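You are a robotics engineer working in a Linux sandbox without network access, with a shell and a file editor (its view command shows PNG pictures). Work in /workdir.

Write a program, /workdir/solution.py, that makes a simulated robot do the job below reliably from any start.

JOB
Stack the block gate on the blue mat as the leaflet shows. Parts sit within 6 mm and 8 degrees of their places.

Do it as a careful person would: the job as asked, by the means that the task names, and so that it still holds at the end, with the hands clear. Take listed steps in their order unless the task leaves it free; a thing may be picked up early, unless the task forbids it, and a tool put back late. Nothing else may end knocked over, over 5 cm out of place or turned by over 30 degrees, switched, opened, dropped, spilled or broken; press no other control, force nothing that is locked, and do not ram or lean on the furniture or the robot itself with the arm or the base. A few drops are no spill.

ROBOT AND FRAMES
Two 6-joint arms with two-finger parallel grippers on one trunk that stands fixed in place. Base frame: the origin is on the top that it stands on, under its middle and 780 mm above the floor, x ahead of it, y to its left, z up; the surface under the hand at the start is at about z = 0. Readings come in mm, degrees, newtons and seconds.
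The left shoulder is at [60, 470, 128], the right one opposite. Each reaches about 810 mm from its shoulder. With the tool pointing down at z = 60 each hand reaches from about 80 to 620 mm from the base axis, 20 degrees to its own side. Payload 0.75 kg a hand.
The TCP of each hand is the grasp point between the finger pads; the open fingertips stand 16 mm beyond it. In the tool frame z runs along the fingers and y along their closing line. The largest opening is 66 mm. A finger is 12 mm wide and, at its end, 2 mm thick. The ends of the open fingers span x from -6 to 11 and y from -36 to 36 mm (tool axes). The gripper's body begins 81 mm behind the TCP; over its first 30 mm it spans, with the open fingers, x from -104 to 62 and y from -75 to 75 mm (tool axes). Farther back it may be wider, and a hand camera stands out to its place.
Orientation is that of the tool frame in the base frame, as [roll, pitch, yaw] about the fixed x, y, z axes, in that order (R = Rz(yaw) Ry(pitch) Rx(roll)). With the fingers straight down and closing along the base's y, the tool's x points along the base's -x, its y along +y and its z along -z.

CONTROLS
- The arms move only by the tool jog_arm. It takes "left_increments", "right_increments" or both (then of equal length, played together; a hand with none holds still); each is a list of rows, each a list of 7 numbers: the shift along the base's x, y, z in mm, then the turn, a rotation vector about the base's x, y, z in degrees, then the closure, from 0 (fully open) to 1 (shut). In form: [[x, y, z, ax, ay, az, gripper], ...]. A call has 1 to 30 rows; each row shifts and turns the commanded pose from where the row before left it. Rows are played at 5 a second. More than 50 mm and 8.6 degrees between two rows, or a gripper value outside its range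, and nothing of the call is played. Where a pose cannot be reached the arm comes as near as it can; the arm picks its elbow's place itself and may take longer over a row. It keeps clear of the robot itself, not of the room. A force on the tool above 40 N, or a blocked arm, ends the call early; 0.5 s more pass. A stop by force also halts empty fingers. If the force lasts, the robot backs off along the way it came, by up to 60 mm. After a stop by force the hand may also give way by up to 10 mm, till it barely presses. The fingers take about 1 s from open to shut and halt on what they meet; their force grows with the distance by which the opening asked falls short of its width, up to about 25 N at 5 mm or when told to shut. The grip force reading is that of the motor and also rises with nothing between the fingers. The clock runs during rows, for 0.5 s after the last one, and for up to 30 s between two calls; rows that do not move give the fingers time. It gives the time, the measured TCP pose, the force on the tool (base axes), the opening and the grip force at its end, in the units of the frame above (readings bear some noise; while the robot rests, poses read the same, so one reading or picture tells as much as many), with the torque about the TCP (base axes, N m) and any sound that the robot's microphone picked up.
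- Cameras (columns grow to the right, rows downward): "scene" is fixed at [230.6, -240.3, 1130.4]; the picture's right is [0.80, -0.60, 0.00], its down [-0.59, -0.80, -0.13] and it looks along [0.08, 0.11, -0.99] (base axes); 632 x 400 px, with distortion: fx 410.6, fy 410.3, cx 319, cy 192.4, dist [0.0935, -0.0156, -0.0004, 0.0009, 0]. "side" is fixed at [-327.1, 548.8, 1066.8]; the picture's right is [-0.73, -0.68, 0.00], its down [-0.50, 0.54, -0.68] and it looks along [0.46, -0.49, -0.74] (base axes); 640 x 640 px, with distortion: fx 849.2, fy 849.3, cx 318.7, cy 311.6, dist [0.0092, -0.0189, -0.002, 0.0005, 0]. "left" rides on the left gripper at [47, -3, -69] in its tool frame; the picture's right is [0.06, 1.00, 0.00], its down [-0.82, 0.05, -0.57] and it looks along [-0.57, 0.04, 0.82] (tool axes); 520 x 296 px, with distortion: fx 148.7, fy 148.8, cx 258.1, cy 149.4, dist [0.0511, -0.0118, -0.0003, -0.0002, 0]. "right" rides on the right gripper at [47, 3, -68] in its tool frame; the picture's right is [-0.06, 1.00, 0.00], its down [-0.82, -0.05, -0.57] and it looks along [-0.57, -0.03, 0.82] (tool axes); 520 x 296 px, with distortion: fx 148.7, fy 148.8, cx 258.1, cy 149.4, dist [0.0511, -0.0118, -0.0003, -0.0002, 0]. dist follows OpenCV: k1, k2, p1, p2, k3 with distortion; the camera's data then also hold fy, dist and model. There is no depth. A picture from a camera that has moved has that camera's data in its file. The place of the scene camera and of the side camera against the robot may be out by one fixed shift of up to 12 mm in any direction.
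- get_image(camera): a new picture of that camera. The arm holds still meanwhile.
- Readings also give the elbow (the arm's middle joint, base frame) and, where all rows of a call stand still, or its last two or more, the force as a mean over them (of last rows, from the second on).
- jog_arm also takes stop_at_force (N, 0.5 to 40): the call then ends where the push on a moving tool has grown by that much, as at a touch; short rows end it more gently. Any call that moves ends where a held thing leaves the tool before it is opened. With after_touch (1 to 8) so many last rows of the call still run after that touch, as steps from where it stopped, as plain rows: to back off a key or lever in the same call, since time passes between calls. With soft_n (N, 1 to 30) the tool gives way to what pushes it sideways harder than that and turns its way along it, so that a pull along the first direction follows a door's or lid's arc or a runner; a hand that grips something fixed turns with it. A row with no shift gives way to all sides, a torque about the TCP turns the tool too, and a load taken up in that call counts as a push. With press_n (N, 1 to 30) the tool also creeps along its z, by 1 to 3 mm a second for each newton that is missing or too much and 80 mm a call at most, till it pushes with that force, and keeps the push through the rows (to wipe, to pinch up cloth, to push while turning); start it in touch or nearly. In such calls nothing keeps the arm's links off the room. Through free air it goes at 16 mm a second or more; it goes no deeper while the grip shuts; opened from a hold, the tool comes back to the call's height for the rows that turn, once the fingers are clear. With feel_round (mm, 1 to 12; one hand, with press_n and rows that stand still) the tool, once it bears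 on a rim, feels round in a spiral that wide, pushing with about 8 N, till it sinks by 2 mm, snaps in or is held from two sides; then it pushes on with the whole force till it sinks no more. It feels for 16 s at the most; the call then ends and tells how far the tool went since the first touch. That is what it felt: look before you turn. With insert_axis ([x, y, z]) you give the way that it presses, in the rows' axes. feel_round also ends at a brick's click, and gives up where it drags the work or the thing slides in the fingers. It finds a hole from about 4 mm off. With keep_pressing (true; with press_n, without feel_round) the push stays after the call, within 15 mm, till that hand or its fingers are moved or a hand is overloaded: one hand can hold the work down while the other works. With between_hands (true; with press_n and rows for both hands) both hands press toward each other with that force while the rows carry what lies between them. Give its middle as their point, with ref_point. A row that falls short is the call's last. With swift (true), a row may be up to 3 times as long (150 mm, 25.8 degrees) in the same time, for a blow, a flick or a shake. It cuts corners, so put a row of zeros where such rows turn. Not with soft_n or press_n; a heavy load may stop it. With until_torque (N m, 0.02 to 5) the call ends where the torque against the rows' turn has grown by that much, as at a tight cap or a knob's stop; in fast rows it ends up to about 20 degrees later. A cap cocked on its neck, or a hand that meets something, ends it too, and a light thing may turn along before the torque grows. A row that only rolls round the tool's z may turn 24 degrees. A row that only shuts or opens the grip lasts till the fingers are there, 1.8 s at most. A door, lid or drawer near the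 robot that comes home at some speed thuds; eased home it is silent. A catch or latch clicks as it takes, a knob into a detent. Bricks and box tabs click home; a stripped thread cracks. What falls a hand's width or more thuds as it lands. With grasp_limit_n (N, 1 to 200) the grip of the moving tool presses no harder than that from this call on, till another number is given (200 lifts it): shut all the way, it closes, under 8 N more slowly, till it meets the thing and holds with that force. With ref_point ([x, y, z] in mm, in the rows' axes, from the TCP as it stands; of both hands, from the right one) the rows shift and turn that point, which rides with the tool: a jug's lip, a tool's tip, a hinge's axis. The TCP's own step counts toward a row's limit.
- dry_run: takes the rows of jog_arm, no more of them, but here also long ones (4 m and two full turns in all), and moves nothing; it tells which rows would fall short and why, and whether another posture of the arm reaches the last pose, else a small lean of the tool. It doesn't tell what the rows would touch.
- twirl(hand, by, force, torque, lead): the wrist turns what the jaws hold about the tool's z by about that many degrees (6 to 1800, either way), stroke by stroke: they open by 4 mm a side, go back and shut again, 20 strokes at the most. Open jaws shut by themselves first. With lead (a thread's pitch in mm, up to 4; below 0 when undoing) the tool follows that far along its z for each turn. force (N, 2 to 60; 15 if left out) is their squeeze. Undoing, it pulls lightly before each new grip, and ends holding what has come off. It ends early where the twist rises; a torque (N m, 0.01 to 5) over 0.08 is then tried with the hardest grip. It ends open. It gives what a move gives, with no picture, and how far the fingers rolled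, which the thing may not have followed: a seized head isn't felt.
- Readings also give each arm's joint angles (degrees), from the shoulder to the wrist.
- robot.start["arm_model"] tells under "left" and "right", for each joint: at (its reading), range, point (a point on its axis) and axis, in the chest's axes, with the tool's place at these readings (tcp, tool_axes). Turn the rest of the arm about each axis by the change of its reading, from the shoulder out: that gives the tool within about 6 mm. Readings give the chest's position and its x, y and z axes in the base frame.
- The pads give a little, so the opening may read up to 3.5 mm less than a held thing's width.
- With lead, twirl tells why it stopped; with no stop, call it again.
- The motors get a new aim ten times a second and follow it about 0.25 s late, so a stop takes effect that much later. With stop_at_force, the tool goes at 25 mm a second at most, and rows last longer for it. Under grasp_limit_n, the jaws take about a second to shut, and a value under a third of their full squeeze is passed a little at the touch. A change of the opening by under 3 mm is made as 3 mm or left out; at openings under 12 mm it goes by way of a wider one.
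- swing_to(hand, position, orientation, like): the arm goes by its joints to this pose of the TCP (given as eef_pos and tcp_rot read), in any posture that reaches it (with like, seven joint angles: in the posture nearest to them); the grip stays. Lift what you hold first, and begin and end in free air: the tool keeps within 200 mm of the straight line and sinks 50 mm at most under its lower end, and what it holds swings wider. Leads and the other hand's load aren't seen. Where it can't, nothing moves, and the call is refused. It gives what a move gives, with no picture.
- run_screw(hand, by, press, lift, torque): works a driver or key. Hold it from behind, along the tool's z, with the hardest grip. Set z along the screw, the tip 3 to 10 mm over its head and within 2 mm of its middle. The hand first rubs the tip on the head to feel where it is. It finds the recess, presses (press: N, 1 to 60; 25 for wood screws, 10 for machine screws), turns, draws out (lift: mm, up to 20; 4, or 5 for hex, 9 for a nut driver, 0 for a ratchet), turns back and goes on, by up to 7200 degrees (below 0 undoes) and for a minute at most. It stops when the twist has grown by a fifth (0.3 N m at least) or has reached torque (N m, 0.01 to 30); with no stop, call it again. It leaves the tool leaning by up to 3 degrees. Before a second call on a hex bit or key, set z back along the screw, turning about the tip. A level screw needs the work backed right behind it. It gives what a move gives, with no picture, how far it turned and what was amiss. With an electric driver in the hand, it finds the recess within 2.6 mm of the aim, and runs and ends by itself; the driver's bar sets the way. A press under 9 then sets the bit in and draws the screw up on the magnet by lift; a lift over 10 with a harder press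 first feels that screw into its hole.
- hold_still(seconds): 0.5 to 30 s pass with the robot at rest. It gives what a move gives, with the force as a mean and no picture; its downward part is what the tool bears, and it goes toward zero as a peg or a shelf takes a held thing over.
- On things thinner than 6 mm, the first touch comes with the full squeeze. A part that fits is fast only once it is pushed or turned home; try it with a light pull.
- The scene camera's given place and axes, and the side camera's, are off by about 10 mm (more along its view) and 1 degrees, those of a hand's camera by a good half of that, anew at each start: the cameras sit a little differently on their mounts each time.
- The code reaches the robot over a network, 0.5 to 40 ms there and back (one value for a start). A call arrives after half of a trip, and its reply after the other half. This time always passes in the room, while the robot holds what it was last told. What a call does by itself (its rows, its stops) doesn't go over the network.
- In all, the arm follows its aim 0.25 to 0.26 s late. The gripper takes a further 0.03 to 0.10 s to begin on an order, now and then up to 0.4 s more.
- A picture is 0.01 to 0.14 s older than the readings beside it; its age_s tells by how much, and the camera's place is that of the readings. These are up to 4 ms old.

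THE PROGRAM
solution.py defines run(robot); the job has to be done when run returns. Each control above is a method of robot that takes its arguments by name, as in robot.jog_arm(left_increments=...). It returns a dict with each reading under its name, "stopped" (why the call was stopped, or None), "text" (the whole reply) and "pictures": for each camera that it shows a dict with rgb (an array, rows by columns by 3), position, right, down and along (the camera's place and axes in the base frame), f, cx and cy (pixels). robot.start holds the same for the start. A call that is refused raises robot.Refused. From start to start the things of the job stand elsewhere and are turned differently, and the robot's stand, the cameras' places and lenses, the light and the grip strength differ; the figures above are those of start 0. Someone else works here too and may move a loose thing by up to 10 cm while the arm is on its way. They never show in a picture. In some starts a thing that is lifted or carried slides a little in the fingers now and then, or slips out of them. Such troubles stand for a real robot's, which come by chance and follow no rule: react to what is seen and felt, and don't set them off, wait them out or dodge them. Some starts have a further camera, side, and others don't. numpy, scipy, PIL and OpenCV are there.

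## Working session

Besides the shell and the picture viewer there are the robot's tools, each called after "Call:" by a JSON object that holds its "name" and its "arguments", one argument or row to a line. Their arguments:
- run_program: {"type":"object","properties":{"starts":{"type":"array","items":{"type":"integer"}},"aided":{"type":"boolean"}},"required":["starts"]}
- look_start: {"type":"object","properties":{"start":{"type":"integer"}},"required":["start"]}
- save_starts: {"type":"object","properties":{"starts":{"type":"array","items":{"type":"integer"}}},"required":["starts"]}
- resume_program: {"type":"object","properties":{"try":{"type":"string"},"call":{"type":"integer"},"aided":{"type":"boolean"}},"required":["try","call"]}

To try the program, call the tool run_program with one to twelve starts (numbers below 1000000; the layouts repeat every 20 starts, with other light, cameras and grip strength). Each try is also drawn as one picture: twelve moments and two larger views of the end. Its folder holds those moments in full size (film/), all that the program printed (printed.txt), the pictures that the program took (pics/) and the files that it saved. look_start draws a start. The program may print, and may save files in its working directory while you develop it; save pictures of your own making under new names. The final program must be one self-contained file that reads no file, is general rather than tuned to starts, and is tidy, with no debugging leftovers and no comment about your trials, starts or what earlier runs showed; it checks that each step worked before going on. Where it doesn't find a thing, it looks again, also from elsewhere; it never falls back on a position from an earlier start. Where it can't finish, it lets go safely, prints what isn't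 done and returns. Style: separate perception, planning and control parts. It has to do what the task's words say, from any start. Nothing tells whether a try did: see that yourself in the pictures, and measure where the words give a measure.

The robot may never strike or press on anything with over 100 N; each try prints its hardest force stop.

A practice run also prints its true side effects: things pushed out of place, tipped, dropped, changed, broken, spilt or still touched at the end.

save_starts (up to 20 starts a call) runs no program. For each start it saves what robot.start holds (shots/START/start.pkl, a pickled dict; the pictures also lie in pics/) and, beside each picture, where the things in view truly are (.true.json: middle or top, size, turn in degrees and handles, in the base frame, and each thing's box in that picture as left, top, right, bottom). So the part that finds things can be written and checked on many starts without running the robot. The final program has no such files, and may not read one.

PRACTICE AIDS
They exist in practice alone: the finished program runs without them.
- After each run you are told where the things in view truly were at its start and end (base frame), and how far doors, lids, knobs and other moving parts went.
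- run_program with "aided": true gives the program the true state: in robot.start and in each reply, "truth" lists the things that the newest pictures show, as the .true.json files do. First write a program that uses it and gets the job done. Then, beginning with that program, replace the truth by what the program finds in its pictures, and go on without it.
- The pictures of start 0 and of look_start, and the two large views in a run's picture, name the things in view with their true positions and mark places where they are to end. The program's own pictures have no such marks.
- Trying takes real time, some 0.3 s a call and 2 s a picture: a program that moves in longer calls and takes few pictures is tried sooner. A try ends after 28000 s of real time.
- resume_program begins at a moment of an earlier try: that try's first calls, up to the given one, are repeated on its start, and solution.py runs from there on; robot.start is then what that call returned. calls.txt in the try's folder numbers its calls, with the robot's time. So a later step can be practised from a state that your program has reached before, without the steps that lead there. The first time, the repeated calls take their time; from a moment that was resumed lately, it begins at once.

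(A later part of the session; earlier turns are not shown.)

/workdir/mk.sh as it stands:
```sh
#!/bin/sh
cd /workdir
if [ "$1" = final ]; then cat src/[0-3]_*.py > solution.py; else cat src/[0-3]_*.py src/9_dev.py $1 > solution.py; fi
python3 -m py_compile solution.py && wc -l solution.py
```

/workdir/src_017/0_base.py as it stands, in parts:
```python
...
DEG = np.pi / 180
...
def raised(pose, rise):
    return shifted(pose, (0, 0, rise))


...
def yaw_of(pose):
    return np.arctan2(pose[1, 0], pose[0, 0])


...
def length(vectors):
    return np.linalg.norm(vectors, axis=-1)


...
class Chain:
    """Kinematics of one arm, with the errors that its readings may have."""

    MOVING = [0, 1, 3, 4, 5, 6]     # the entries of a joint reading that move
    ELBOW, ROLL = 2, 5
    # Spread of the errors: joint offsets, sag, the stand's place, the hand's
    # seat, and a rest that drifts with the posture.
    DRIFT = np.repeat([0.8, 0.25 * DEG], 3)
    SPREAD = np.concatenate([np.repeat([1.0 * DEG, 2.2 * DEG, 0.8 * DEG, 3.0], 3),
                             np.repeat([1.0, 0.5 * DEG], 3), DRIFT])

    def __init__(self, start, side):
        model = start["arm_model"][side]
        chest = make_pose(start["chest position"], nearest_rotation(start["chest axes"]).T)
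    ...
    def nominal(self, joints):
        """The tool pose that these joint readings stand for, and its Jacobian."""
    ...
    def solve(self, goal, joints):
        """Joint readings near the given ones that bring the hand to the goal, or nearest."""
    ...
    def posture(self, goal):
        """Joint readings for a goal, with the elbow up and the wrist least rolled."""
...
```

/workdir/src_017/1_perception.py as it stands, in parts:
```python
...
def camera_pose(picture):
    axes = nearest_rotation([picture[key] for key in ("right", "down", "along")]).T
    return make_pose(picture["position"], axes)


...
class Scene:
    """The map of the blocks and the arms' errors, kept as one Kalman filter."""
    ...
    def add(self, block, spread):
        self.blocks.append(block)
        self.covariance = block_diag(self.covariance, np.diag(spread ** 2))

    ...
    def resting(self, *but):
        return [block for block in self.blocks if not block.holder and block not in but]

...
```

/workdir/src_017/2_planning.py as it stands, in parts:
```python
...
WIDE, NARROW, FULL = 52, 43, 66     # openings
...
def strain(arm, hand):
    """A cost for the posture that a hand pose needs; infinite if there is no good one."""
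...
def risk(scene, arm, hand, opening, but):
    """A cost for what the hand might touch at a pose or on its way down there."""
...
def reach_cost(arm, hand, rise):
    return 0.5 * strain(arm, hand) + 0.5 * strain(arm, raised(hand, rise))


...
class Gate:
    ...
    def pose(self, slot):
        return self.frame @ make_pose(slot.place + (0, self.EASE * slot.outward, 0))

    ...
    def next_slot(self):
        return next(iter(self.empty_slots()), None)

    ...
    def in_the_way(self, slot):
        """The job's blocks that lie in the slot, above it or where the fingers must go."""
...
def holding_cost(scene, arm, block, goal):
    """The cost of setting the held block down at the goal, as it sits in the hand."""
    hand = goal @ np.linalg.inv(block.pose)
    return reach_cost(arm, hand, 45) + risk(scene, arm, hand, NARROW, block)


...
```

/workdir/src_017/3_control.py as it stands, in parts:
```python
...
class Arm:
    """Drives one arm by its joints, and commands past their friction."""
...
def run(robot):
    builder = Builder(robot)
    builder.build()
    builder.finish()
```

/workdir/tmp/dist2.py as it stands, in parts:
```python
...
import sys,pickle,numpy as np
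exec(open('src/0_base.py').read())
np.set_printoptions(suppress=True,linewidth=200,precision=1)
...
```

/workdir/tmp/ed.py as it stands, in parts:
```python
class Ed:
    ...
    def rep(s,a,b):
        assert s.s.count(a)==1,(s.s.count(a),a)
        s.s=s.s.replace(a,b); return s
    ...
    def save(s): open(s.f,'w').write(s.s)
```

View /workdir/runs/017_start5000/film.png

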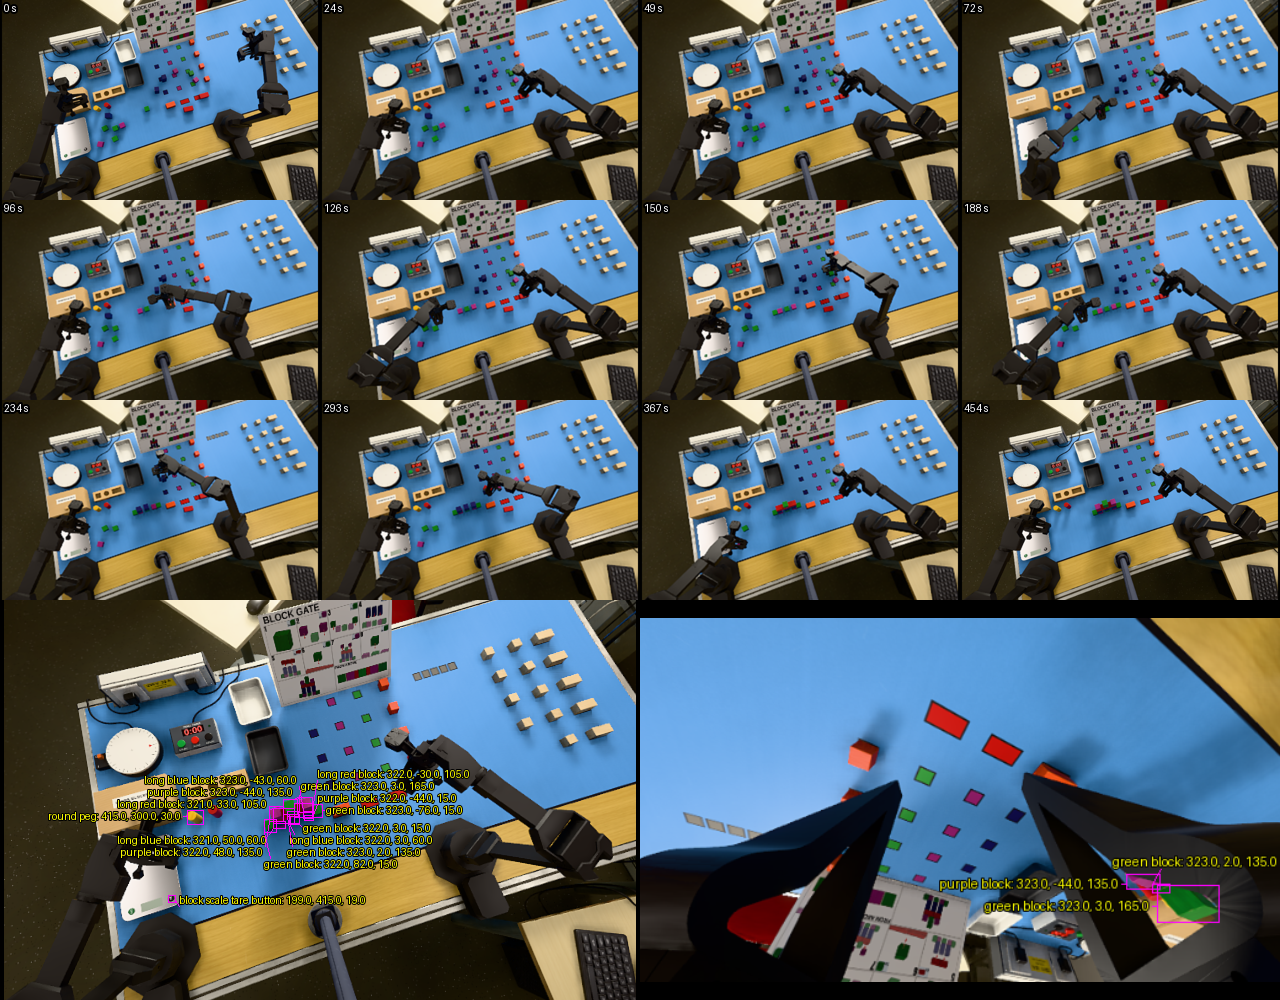

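```bash
cd /workdir; cat > tmp/score.py <<'E'
import sys,numpy as np
S={'g':[(0,15),(78,15),(-78,15),(0,135),(0,165)],'p':[(46,15),(-46,15),(46,135),(-46,135)],'b':[(46,60),(0,60),(-46,60)],'r':[(31,105),(-31,105)]}
for line in sys.stdin:
    if not line.strip():continue
    name,rest=line.split(':');B=[(w[0],*map(float,w[1:].split(','))) for w in rest.split()];assert len(B)==14
    _,ax,ay,_,at=B[0];a=np.radians((at+45)%90-45);used=set();worst=wt=0
    for c,x,y,z,t in B:
        e,i=min((np.linalg.norm([x-ax+o*np.sin(a),y-ay-o*np.cos(a),z-h]),i) for i,(o,h) in enumerate(S[c]));used.add((c,i))
        P=180 if c=='r' else 90;worst=max(worst,e);wt=max(wt,abs((t-np.degrees(a)+P/2)%P-P/2))
    print(name,'places',len(used),'worst %.1f mm %.0f deg'%(worst,wt))
E
python3 tmp/score.py <<'E'
5009:g299,31,15,175 p295,-16,135,-96 p294,-16,15,175 g305,109,15,85 g292,-49,15,-95 b294,-15,60,-95 b302,78,60,86 b299,30,60,-96 r295,-2,105,175 r300,62,105,-4 g298,30,135,175 p303,77,15,175 p303,76,135,175 g298,30,165,-95
5010:g333,31,15,-179 p333,-16,135,-90 p333,-16,15,-179 g333,30,135,-179 g335,-48,15,-179 b333,-16,60,-89 b332,76,60,-179 b333,31,60,-180 r333,-1,105,-179 r332,62,105,1 g332,110,15,-179 p332,77,15,-179 p332,76,135,90 g333,31,165,-179
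5011:g319,-5,15,175 p316,-51,135,176 p315,-51,15,-94 g325,74,15,86 g313,-84,15,-94 b315,-51,60,176 b322,41,60,86 b319,-5,60,-94 r316,-37,105,-4 r321,26,105,176 g318,-4,135,176 p322,41,15,175 p323,40,135,176 g318,-4,165,86
5014:g295,4,15,176 p292,-43,135,-94 p292,-42,15,-94 g294,4,135,86 g290,-76,15,-94 b292,-42,60,-94 b297,51,60,86 b296,3,60,-94 r298,35,105,176 r293,-29,105,176 g300,83,15,176 p299,51,15,176 p298,50,135,176 g295,4,165,-93
5016:g319,4,15,-179 p320,-42,135,-89 p320,-43,15,-89 g319,3,165,91 g321,-76,15,1 b320,-43,60,-179 b318,49,60,91 b319,3,60,-179 r320,-29,105,1 r319,35,105,-178 g318,83,15,-179 p318,49,15,-179 p318,49,135,-179 g319,4,135,-179
5017:g321,8,15,176 p319,-38,15,-94 p318,-38,135,-94 g322,9,165,86 g316,-71,15,-94 b318,-38,60,-94 b323,55,60,176 b321,8,60,-94 r323,40,105,177 r318,-25,105,-4 g322,8,135,176 p324,54,135,177 p324,54,15,177 g327,87,15,86
5004:g294,13,15,173 p288,-32,135,-98 p287,-32,15,-98 g304,92,15,83 g283,-65,15,-98 b287,-33,60,173 b299,59,60,83 b294,13,60,-97 r298,44,105,173 r289,-19,105,172 g294,14,135,173 p300,59,135,173 p300,59,15,82 g294,14,165,173
5012:g294,-2,15,175 p290,-49,135,-95 p290,-49,15,-95 g293,-3,165,175 g287,-82,15,-95 b290,-48,60,-95 b297,43,60,85 b293,-4,60,-95 r296,29,105,175 r291,-35,105,-5 g300,77,15,175 p298,43,15,175 p297,43,135,176 g294,-3,135,85
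5015:g272,2,15,170 p264,-43,135,169 p264,-45,15,169 g286,79,15,170 g258,-76,15,-100 b263,-44,60,169 b282,49,60,170 b272,1,60,-10 r279,32,105,-10 r267,-30,105,169 g272,1,135,170 p280,47,135,170 p281,49,15,80 g271,2,165,169
5019:g322,20,15,-178 p324,-27,15,-89 p323,-26,135,-89 g322,19,135,92 g325,-59,15,-178 b324,-26,60,-88 b321,66,60,-179 b321,20,60,-89 r323,-12,105,-179 r322,51,105,2 g320,99,15,-178 p320,66,135,91 p321,66,15,-179 g322,20,165,-178
5000:g322,3,15,-180 p322,-44,15,-90 p323,-44,135,-90 g323,3,165,91 g323,-76,15,-90 b322,3,60,-180 b321,50,60,91 b323,-43,60,-90 r321,33,105,-179 r322,-30,105,-179 g323,2,135,-179 p322,49,15,-180 p322,48,135,90 g322,82,15,90
5001:g312,32,15,177 p309,-15,15,-93 p309,-15,135,177 g315,110,15,88 g307,-47,15,-93 b310,-14,60,-93 b314,77,60,87 b312,32,60,-93 r311,0,105,177 r313,63,105,177 g311,31,135,177 p314,78,135,177 p314,78,15,177 g312,32,165,87
E
python3 - <<'E'
import re
L=[l.split() for l in open('runs/017_start5000/calls.txt')]
s=''.join({'jog_arm':'j','get_image':'I','dry_run':'D','swing_to':'S'}.get(l[3],'?') for l in L)
i=0
for m in re.finditer('D[^D]*',s):print(m.start()+1,L[m.start()][1],m.group())
E
ls runs/017_start5000/pics | wc -l
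```

```text
5009 places 14 worst 2.5 mm 1 deg
5010 places 14 worst 1.3 mm 1 deg
5011 places 14 worst 1.5 mm 1 deg
5014 places 14 worst 2.2 mm 1 deg
5016 places 14 worst 2.1 mm 1 deg
5017 places 14 worst 2.2 mm 1 deg
5004 places 14 worst 1.7 mm 1 deg
5012 places 14 worst 2.3 mm 1 deg
5015 places 14 worst 2.6 mm 1 deg
5019 places 14 worst 1.3 mm 1 deg
5000 places 14 worst 2.0 mm 1 deg
5001 places 14 worst 1.4 mm 1 deg
40 51.8 DIjIjjjIjjIjIjIjjjjIjj
62 80.8 DIjIjjjjIjjIjIjIjjjjIjj
85 113.4 DIjIjjjIjjIjIjIjjjjIjj
107 144.7 DIjIjjjIjjIjIjIjjjjIjj
129 175.8 DIjIjjjIjjIjIjIjjjjIjj
151 205.4 DIjIjjjIjjIjIjIjjjjIj
172 231.5 DIjIjjjIjjIjIjIjjjjIj
193 258.8 DIjIjjjIjIIjjIjIjjjjjjIj
217 289.9 DIjIjjjIjIjIjIjjjjIj
237 314.1 DIjIjjjIjIjIjIjjjjIjj
258 341.8 DIjIjjjIjIjIjIjjjjIj
278 364.8 DIjIjjjIjIjIjIjjjjIjj
299 391.2 DIjIjjjIjIjIjIjjjjIjj
320 419.4 DIjIjjjIjIjIjIjjjjIjIjjIj
240
```

```bash
cd /workdir; python3 - <<'E'
import glob,os,cv2,numpy as np
L=[l.split() for l in open('runs/017_start5000/calls.txt')]
I=[int(l[0]) for l in L if l[3]=='get_image']
P=sorted(p for p in glob.glob('runs/017_start5000/pics/*.png') if not os.path.basename(p).startswith('000'))
print(len(I),len(P))
sel=[(i,p) for i,p in zip(I,P) if 195<i<212];print(sel)
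ims=[cv2.imread(p) for i,p in sel][:8]
for (i,p),im in zip(sel,ims):cv2.putText(im,str(i),(5,20),0,.7,(0,255,255),2)
while len(ims)%2:ims.append(ims[0]*0)
cv2.imwrite('tmp/a.png',np.vstack([np.hstack(ims[k:k+2]) for k in range(0,len(ims),2)]))
E
```

```text
116 116
[(196, 'runs/017_start5000/pics/228_right.png'), (200, 'runs/017_start5000/pics/233_right.png'), (202, 'runs/017_start5000/pics/235_right.png'), (203, 'runs/017_start5000/pics/236_right.png'), (206, 'runs/017_start5000/pics/240_right.png'), (208, 'runs/017_start5000/pics/242_right.png')]
```

View /workdir/tmp/a.png

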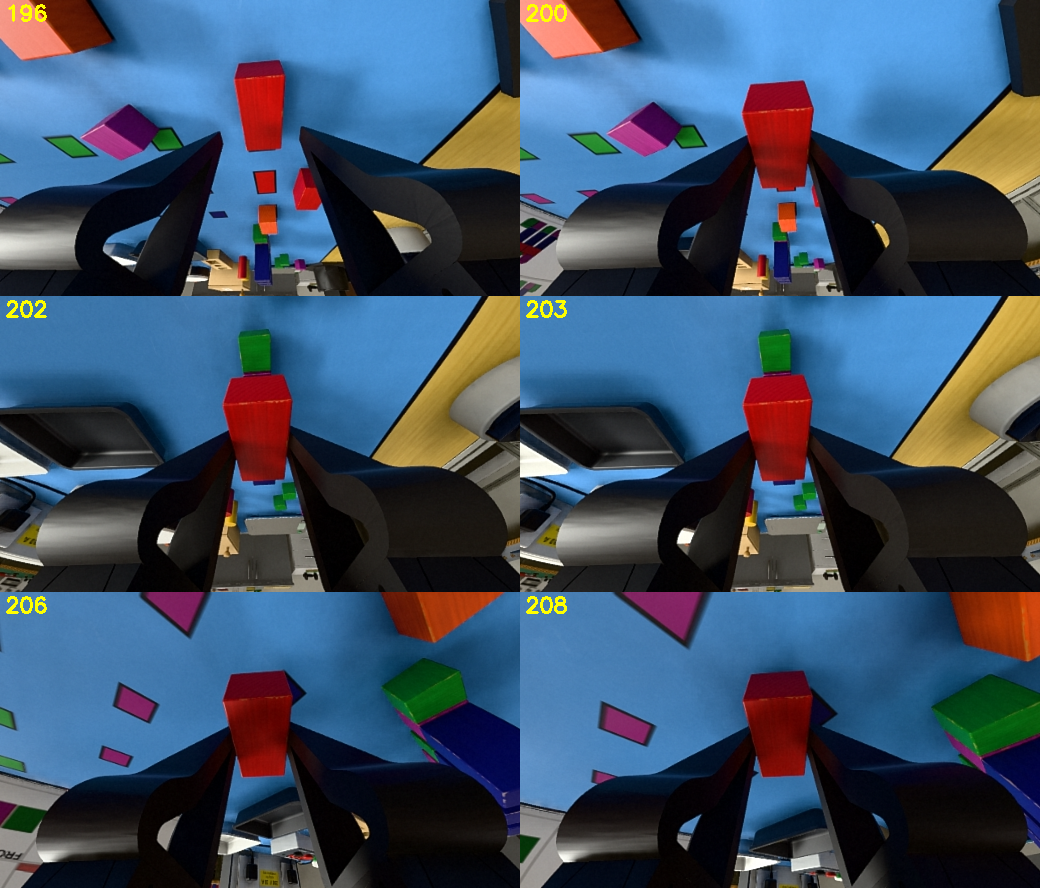

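```bash
cd /workdir; cat > tmp/why.py <<'E'
_cf = can_fill
def can_fill(scene, gate, slot, block):
    ok = _cf(scene, gate, slot, block)
    arm = block.holder; hand = gate.pose(slot) @ np.linalg.inv(block.pose)
    c = holding_cost(scene, arm, block, gate.pose(slot))
    if not ok or c > 70:
        print('#fill', len(_LOG), ok, arm.side, slot.place, slot is gate.next_slot(), block.colour, block.in_sight, len(gate.in_the_way(slot)),
              '%.0f %.0f %.0f' % (strain(arm, hand), strain(arm, raised(hand, 45)), risk(scene, arm, hand, NARROW, block)),
              (arm.chain.posture(hand) / DEG).round(), (arm.chain.posture(raised(hand, 45)) / DEG).round())
    return ok
E
./mk.sh tmp/why.py
```

```text
1808 solution.py
```

Call:
{"name": "run_program", "arguments": {
  "starts": [5000],
  "aided": true
}}

```text
start 5000: the program ran to its end; ended at 425 s after 322 calls; force stops 0; side effects: none; picture: runs/018_start5000/film.png
truly, at the start (base frame, mm): green block middle [322.0, 3.0, 15.0], turned -180.0 degrees; purple block middle [519.0, -261.0, 15.0], turned -167.0 degrees; purple block middle [414.0, -372.0, 15.0], turned -160.0 degrees; green block middle [282.0, 283.0, 15.0], turned -168.0 degrees; green block middle [470.0, -359.0, 15.0], turned -180.0 degrees; long blue block middle [420.0, -95.0, 30.0], turned 170.0 degrees; long blue block middle [348.0, 243.0, 30.0], turned 168.0 degrees; long blue block middle [487.0, -166.0, 30.0], turned 179.0 degrees; long red block middle [294.0, -382.0, 15.0], turned 178.0 degrees; long red block middle [240.0, -254.0, 15.0], turned 174.0 degrees; green block middle [263.0, 223.0, 15.0], turned -175.0 degrees; purple block middle [268.0, 178.0, 15.0], turned -173.0 degrees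; purple block middle [199.0, 328.0, 15.0], turned 153.0 degrees; green block middle [202.0, 239.0, 15.0], turned -169.0 degrees; round peg middle [415.0, 300.0, 30.0], turned 180.0 degrees; round peg middle [415.0, 235.0, 30.0], turned 180.0 degrees
truly, at the end (base frame, mm): green block middle [322.0, 3.0, 15.0], turned -180.0 degrees; purple block middle [322.0, -44.0, 15.0], turned -90.0 degrees; purple block middle [323.0, -44.0, 135.0], turned -90.0 degrees; green block middle [322.0, 3.0, 135.0], turned -180.0 degrees; green block middle [323.0, -77.0, 15.0], turned -90.0 degrees; long blue block middle [322.0, 3.0, 60.0], turned -180.0 degrees; long blue block middle [322.0, 50.0, 60.0], turned 90.0 degrees; long blue block middle [323.0, -44.0, 60.0], turned -90.0 degrees; long red block middle [322.0, 33.0, 105.0], turned -180.0 degrees; long red block middle [323.0, -29.0, 105.0], turned -180.0 degrees; green block middle [322.0, 3.0, 165.0], turned -179.0 degrees; purple block middle [322.0, 48.0, 15.0], turned -180.0 degrees; purple block middle [322.0, 48.0, 135.0], turned 91.0 degrees; green block middle [322.0, 81.0, 15.0], turned 90.0 degrees; block scale tare button middle [199.0, 415.0, 19.0], slid to -0.0 (shut 0.0, open 2.0); round peg middle [415.0, 300.0, 30.0], turned 180.0 degrees
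truly, parts that move: block scale tare button slides from 0 (shut) to 2 (open) mm: -0 at the start, -0 to -0 on the way, -0 at the end
The gate is stacked.
```

```bash
cd /workdir; export OMP_NUM_THREADS=1 OPENBLAS_NUM_THREADS=1; cat runs/017_start5000/pics/235_right.json; echo; cat > tmp/rp2.py <<'E'
# closed-loop replay of a run from its pictures alone (no log)
import sys,pickle,json,glob,os
exec(compile(''.join(open('/workdir/src/'+f).read() for f in('0_base.py','1_perception.py','2_planning.py','3_control.py')),'all','exec'))
np.set_printoptions(suppress=True,linewidth=200,precision=1)
RUN=sys.argv[1];n=int(RUN.split('start')[1]);st=pickle.load(open(f'/workdir/shots/{n}/start.pkl','rb'))
P=sorted(p for p in glob.glob(RUN+'/pics/*.png') if not os.path.basename(p).startswith('000'))
I=[int(l.split()[0]) for l in open(RUN+'/calls.txt') if 'get_image' in l]
class R:
    start=st;k=0
    class Refused(Exception):pass
class Out(BaseException):pass
def move(s,*g,**k):
    s.joints=s.planned=s.chain.posture(g[-1]);s.is_pressing=False
    if s.closure<.9:s.opening=FULL*(1-s.closure)
def picture(s):
    if R.k>=len(P):raise Out('end')
    p=P[R.k];R.call=I[R.k];R.k+=1
    if s.side not in p:raise Out('diverged at '+p)
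    d=json.load(open(p[:-3]+'json'));d=d.get('camera',d) if isinstance(d.get('camera'),dict) else d
    pic=dict(st['pictures'][s.side]);pic.update({k:d[k] for k in('position','right','down','along')});pic['rgb']=cv2.imread(p)[...,::-1].copy()
    c=Chain(st,s.side);q0=np.array(st[s.side+'_joint angles'])[Chain.MOVING]*DEG
    m0=np.linalg.inv(s.tool0)@camera_pose(st['pictures'][s.side])
    q=c.solve(camera_pose(pic)@np.linalg.inv(m0),s.joints);dv=length(c.nominal(q)[0][:3,3]-c.nominal(s.joints)[0][:3,3])
    if dv>12:print('  off by %.0f at'%dv,R.call)
    s.joints=q;return pic
def setop(s,o):s.closure=1-o/FULL;s.opening=o or 29
_i=Arm.__init__
def init(s,r,side):_i(s,r,side);s.tool0=s.chain.nominal(s.joints)[0]
Arm.__init__=init;Arm.move=move;Arm.picture=picture;Arm.set_opening=setop;Arm.can_sink=lambda s,d:True
def tk(s,*a,**k):s.aim=np.eye(4)
Arm.take_over=tk
f=lambda p:'(%.0f,%.0f,%.0f)%.0f°'%(*p[:3,3],yaw_of(p)/DEG)
_t=Scene.take_in
def take(s,v):
    old={b:b.pose.copy() for b in s.resting()};_t(s,v);new=s.resting()
    ch=['-'+b.colour+f(p) for b,p in old.items() if b not in new]+['+'+b.colour+f(b.pose) for b in new if b not in old]
    ch+=['~'+b.colour+f(old[b])+'>'+f(b.pose) for b in new if b in old and (length(b.middle-old[b][:3,3])>2.5 or abs(yaw_of(b.pose)-yaw_of(old[b]))>3*DEG)]
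    if ch and R.k>15:print(' ',R.call,*ch)
    R.scene,R.view=s,v
Scene.take_in=take
_cf=can_fill
def can_fill(scene,gate,slot,block):
    ok=_cf(scene,gate,slot,block);arm=block.holder;hand=gate.pose(slot)@np.linalg.inv(block.pose)
    if not ok:print('#fill',R.call,slot.place,gate.next_slot().place,block.colour,block.in_sight,[b.colour+f(b.pose) for b in gate.in_the_way(slot)],strain(arm,hand),strain(arm,raised(hand,45)),risk(scene,arm,hand,NARROW,block))
    return ok
exec(os.environ.get('X',''))
try:run(R)
except Out as e:print(e,R.call)
E
ls shots | tr '\n' ' '
```

```text
{"position": [324.0, -115.8, 195.5], "right": [-0.998, 0.0444, 0.0451], "down": [0.0633, 0.7148, 0.6964], "along": [-0.0014, 0.6979, -0.7162], "f": 148.7, "cx": 258.1, "cy": 149.4, "fy": 148.8, "dist": [0.0511, -0.0118, -0.0003, -0.0002, 0], "model": "radial", "age_s": 0.09}
0 1 10 11 12 120 121 122 123 124 125 126 127 128 129 13 130 131 132 133 134 135 136 137 138 139 14 15 16 17 18 19 2 3 4 5 6 7 8 9 
```

Call:
{"name": "save_starts", "arguments": {
  "starts": [5000]
}}

```text
shots/5000: start.pkl, pics/000_scene.true.json, pics/000_right.true.json, pics/000_left.true.json, pics/000_side.true.json
```

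```bash
cd /workdir; export OMP_NUM_THREADS=1 OPENBLAS_NUM_THREADS=1; time python3 tmp/rp2.py runs/017_start5000 2>&1 | tail -40
```

```text
  off by 94 at 203
  off by 233 at 206
#fill 206 [  0.  31. 105.] [  0.  31. 105.] red True [] 17.37773844110476 inf 0.0
Trying again: the block can no longer be set down there
  off by 35 at 208
  off by 159 at 215
  off by 27 at 218
#fill 218 [  0.  31. 105.] [  0.  31. 105.] red False [] 20.599601754095396 inf 0.0
Trying again: the block can no longer be set down there
  off by 40 at 220
  off by 180 at 224
  off by 160 at 226
The gate is stacked.
real	0m31.797s
user	0m31.557s
sys	0m0.363s
```

```bash
cd /workdir; export OMP_NUM_THREADS=1 OPENBLAS_NUM_THREADS=1; X='
_c2=can_fill
def can_fill(scene,gate,slot,block):
    arm=block.holder;hand=gate.pose(slot)@np.linalg.inv(block.pose)
    if R.call>140 and R.call<207:
      for r in (0,45):
        q=arm.chain.posture(raised(hand,r));m=twist_between(arm.chain.actual(q),raised(hand,r))
        print(R.call,arm.side,r,q/DEG,"miss %.2f %.2f"%(length(m[:3]),length(m[3:])/DEG),"%.0f"%strain(arm,raised(hand,r)))
    if R.call==206:print(arm.chain.limits/DEG);raise Out("stop")
    return _c2(scene,gate,slot,block)
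' python3 tmp/rp2.py runs/017_start5000 2>&1 | tail -22
```

```text
161 right 45 [ 58.2  32.7  63.    6.8  76.8 -33.8] miss 0.00 0.00 3
163 right 0 [ 58.3  34.6  68.4   6.6  69.8 -34.3] miss 0.00 0.00 3
163 right 45 [ 58.3  33.   62.4   6.4  77.3 -33.5] miss 0.00 0.00 3
165 right 0 [ 58.4  34.8  68.1   6.5  70.  -34.2] miss 0.00 0.00 3
165 right 45 [ 58.4  33.2  62.2   6.3  77.5 -33.5] miss 0.00 0.00 3
182 right 0 [ 57.6  32.4  71.3   1.3  77.3 -33.3] miss 0.00 0.00 3
182 right 45 [ 57.6  30.7  65.4   1.3  84.8 -33.4] miss 0.00 0.00 3
184 right 0 [ 57.8  32.7  70.6   0.8  78.1 -33.1] miss 0.00 0.00 3
184 right 45 [ 57.8  31.1  64.6   0.8  85.7 -33.2] miss 0.00 0.00 3
186 right 0 [ 57.8  32.8  70.6   0.8  78.1 -33. ] miss 0.00 0.00 3
186 right 45 [ 57.8  31.2  64.6   0.8  85.7 -33.1] miss 0.00 0.00 3
202 right 0 [ 60.2  41.8  47.9   5.8  83.9 -31.1] miss 0.00 0.00 17
202 right 45 [ 60.2  43.5  36.2   5.8  93.9 -30.4] miss 0.00 0.00 29
  off by 94 at 203
203 right 0 [ 60.2  41.8  47.9   5.8  83.9 -31.1] miss 0.00 0.00 17
203 right 45 [ 60.2  43.5  36.1   5.8  93.9 -30.4] miss 0.00 0.00 29
  off by 233 at 206
206 right 0 [ 60.2  41.9  47.7   5.8  83.9 -31.1] miss 0.00 0.00 17
206 right 45 [ 60.2  43.6  35.9   5.7  94.  -30.3] miss 0.00 0.00 inf
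[[-171. -100.   28. -171. -101. -171.]
 [ 171.   66.  174.  171.  122.  171.]]
stop 206
```

```bash
cd /workdir; export OMP_NUM_THREADS=1 OPENBLAS_NUM_THREADS=1; python3 - <<'E'
import sys;sys.path.insert(0,'tmp')
from ed import Ed
Ed('src/0_base.py').rep("    ELBOW, ROLL = 2, 5\n","    ELBOW = 2\n").save()
Ed('src/2_planning.py').rep('''    hand = goal @ np.linalg.inv(block.pose)
    return reach_cost(arm, hand, 45) + risk(scene, arm, hand, NARROW, block)''','''    hand = goal @ np.linalg.inv(block.pose)
    # Less headroom than a plan asks for, so that a slight slide does not void the plan.
    return reach_cost(arm, hand, 30) + risk(scene, arm, hand, NARROW, block)''').save()
E
./mk.sh final; diff src_017/2_planning.py src/2_planning.py; grep -n ROLL solution.py; (python3 tmp/fake.py "" 0 1 2 3 5 & python3 tmp/fake.py "slide=.02" 6 7 8 9 10; wait) 2>&1 | cut -c1-150; md5sum solution.py
```

```text
1750 solution.py
299c299,300
<     return reach_cost(arm, hand, 45) + risk(scene, arm, hand, NARROW, block)
---
>     # Less headroom than a plan asks for, so that a slight slide does not void the plan.
>     return reach_cost(arm, hand, 30) + risk(scene, arm, hand, NARROW, block)
The gate is stacked.
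0 sim 345 calls 306 pics 108 wall 28 err 1.2 
The gate is stacked.
6 sim 349 calls 306 pics 108 wall 30 err 2.5 slide; slide; slide; slide; slide; slide; slide
The gate is stacked.
7 sim 342 calls 306 pics 108 wall 27 err 1.2 slide; slide; slide; slide; slide; slide; slide; slide; slide; slide; slide
The gate is stacked.
1 sim 340 calls 306 pics 108 wall 31 err 1.4 
The gate is stacked.
8 sim 347 calls 306 pics 108 wall 29 err 2.0 slide; slide; slide; slide
The gate is stacked.
2 sim 350 calls 306 pics 108 wall 29 err 1.5 
The gate is stacked.
9 sim 347 calls 306 pics 108 wall 28 err 1.3 slide; slide; slide; slide; slide; slide; slide; slide; slide; slide
The gate is stacked.
3 sim 345 calls 306 pics 108 wall 31 err 1.3 
The gate is stacked.
10 sim 342 calls 305 pics 108 wall 30 err 1.6 slide; slide; slide; slide; slide; slide
The gate is stacked.
5 sim 348 calls 306 pics 108 wall 32 err 1.4 
97cd0a7153f209b33dca6406e75731ab  solution.py
```

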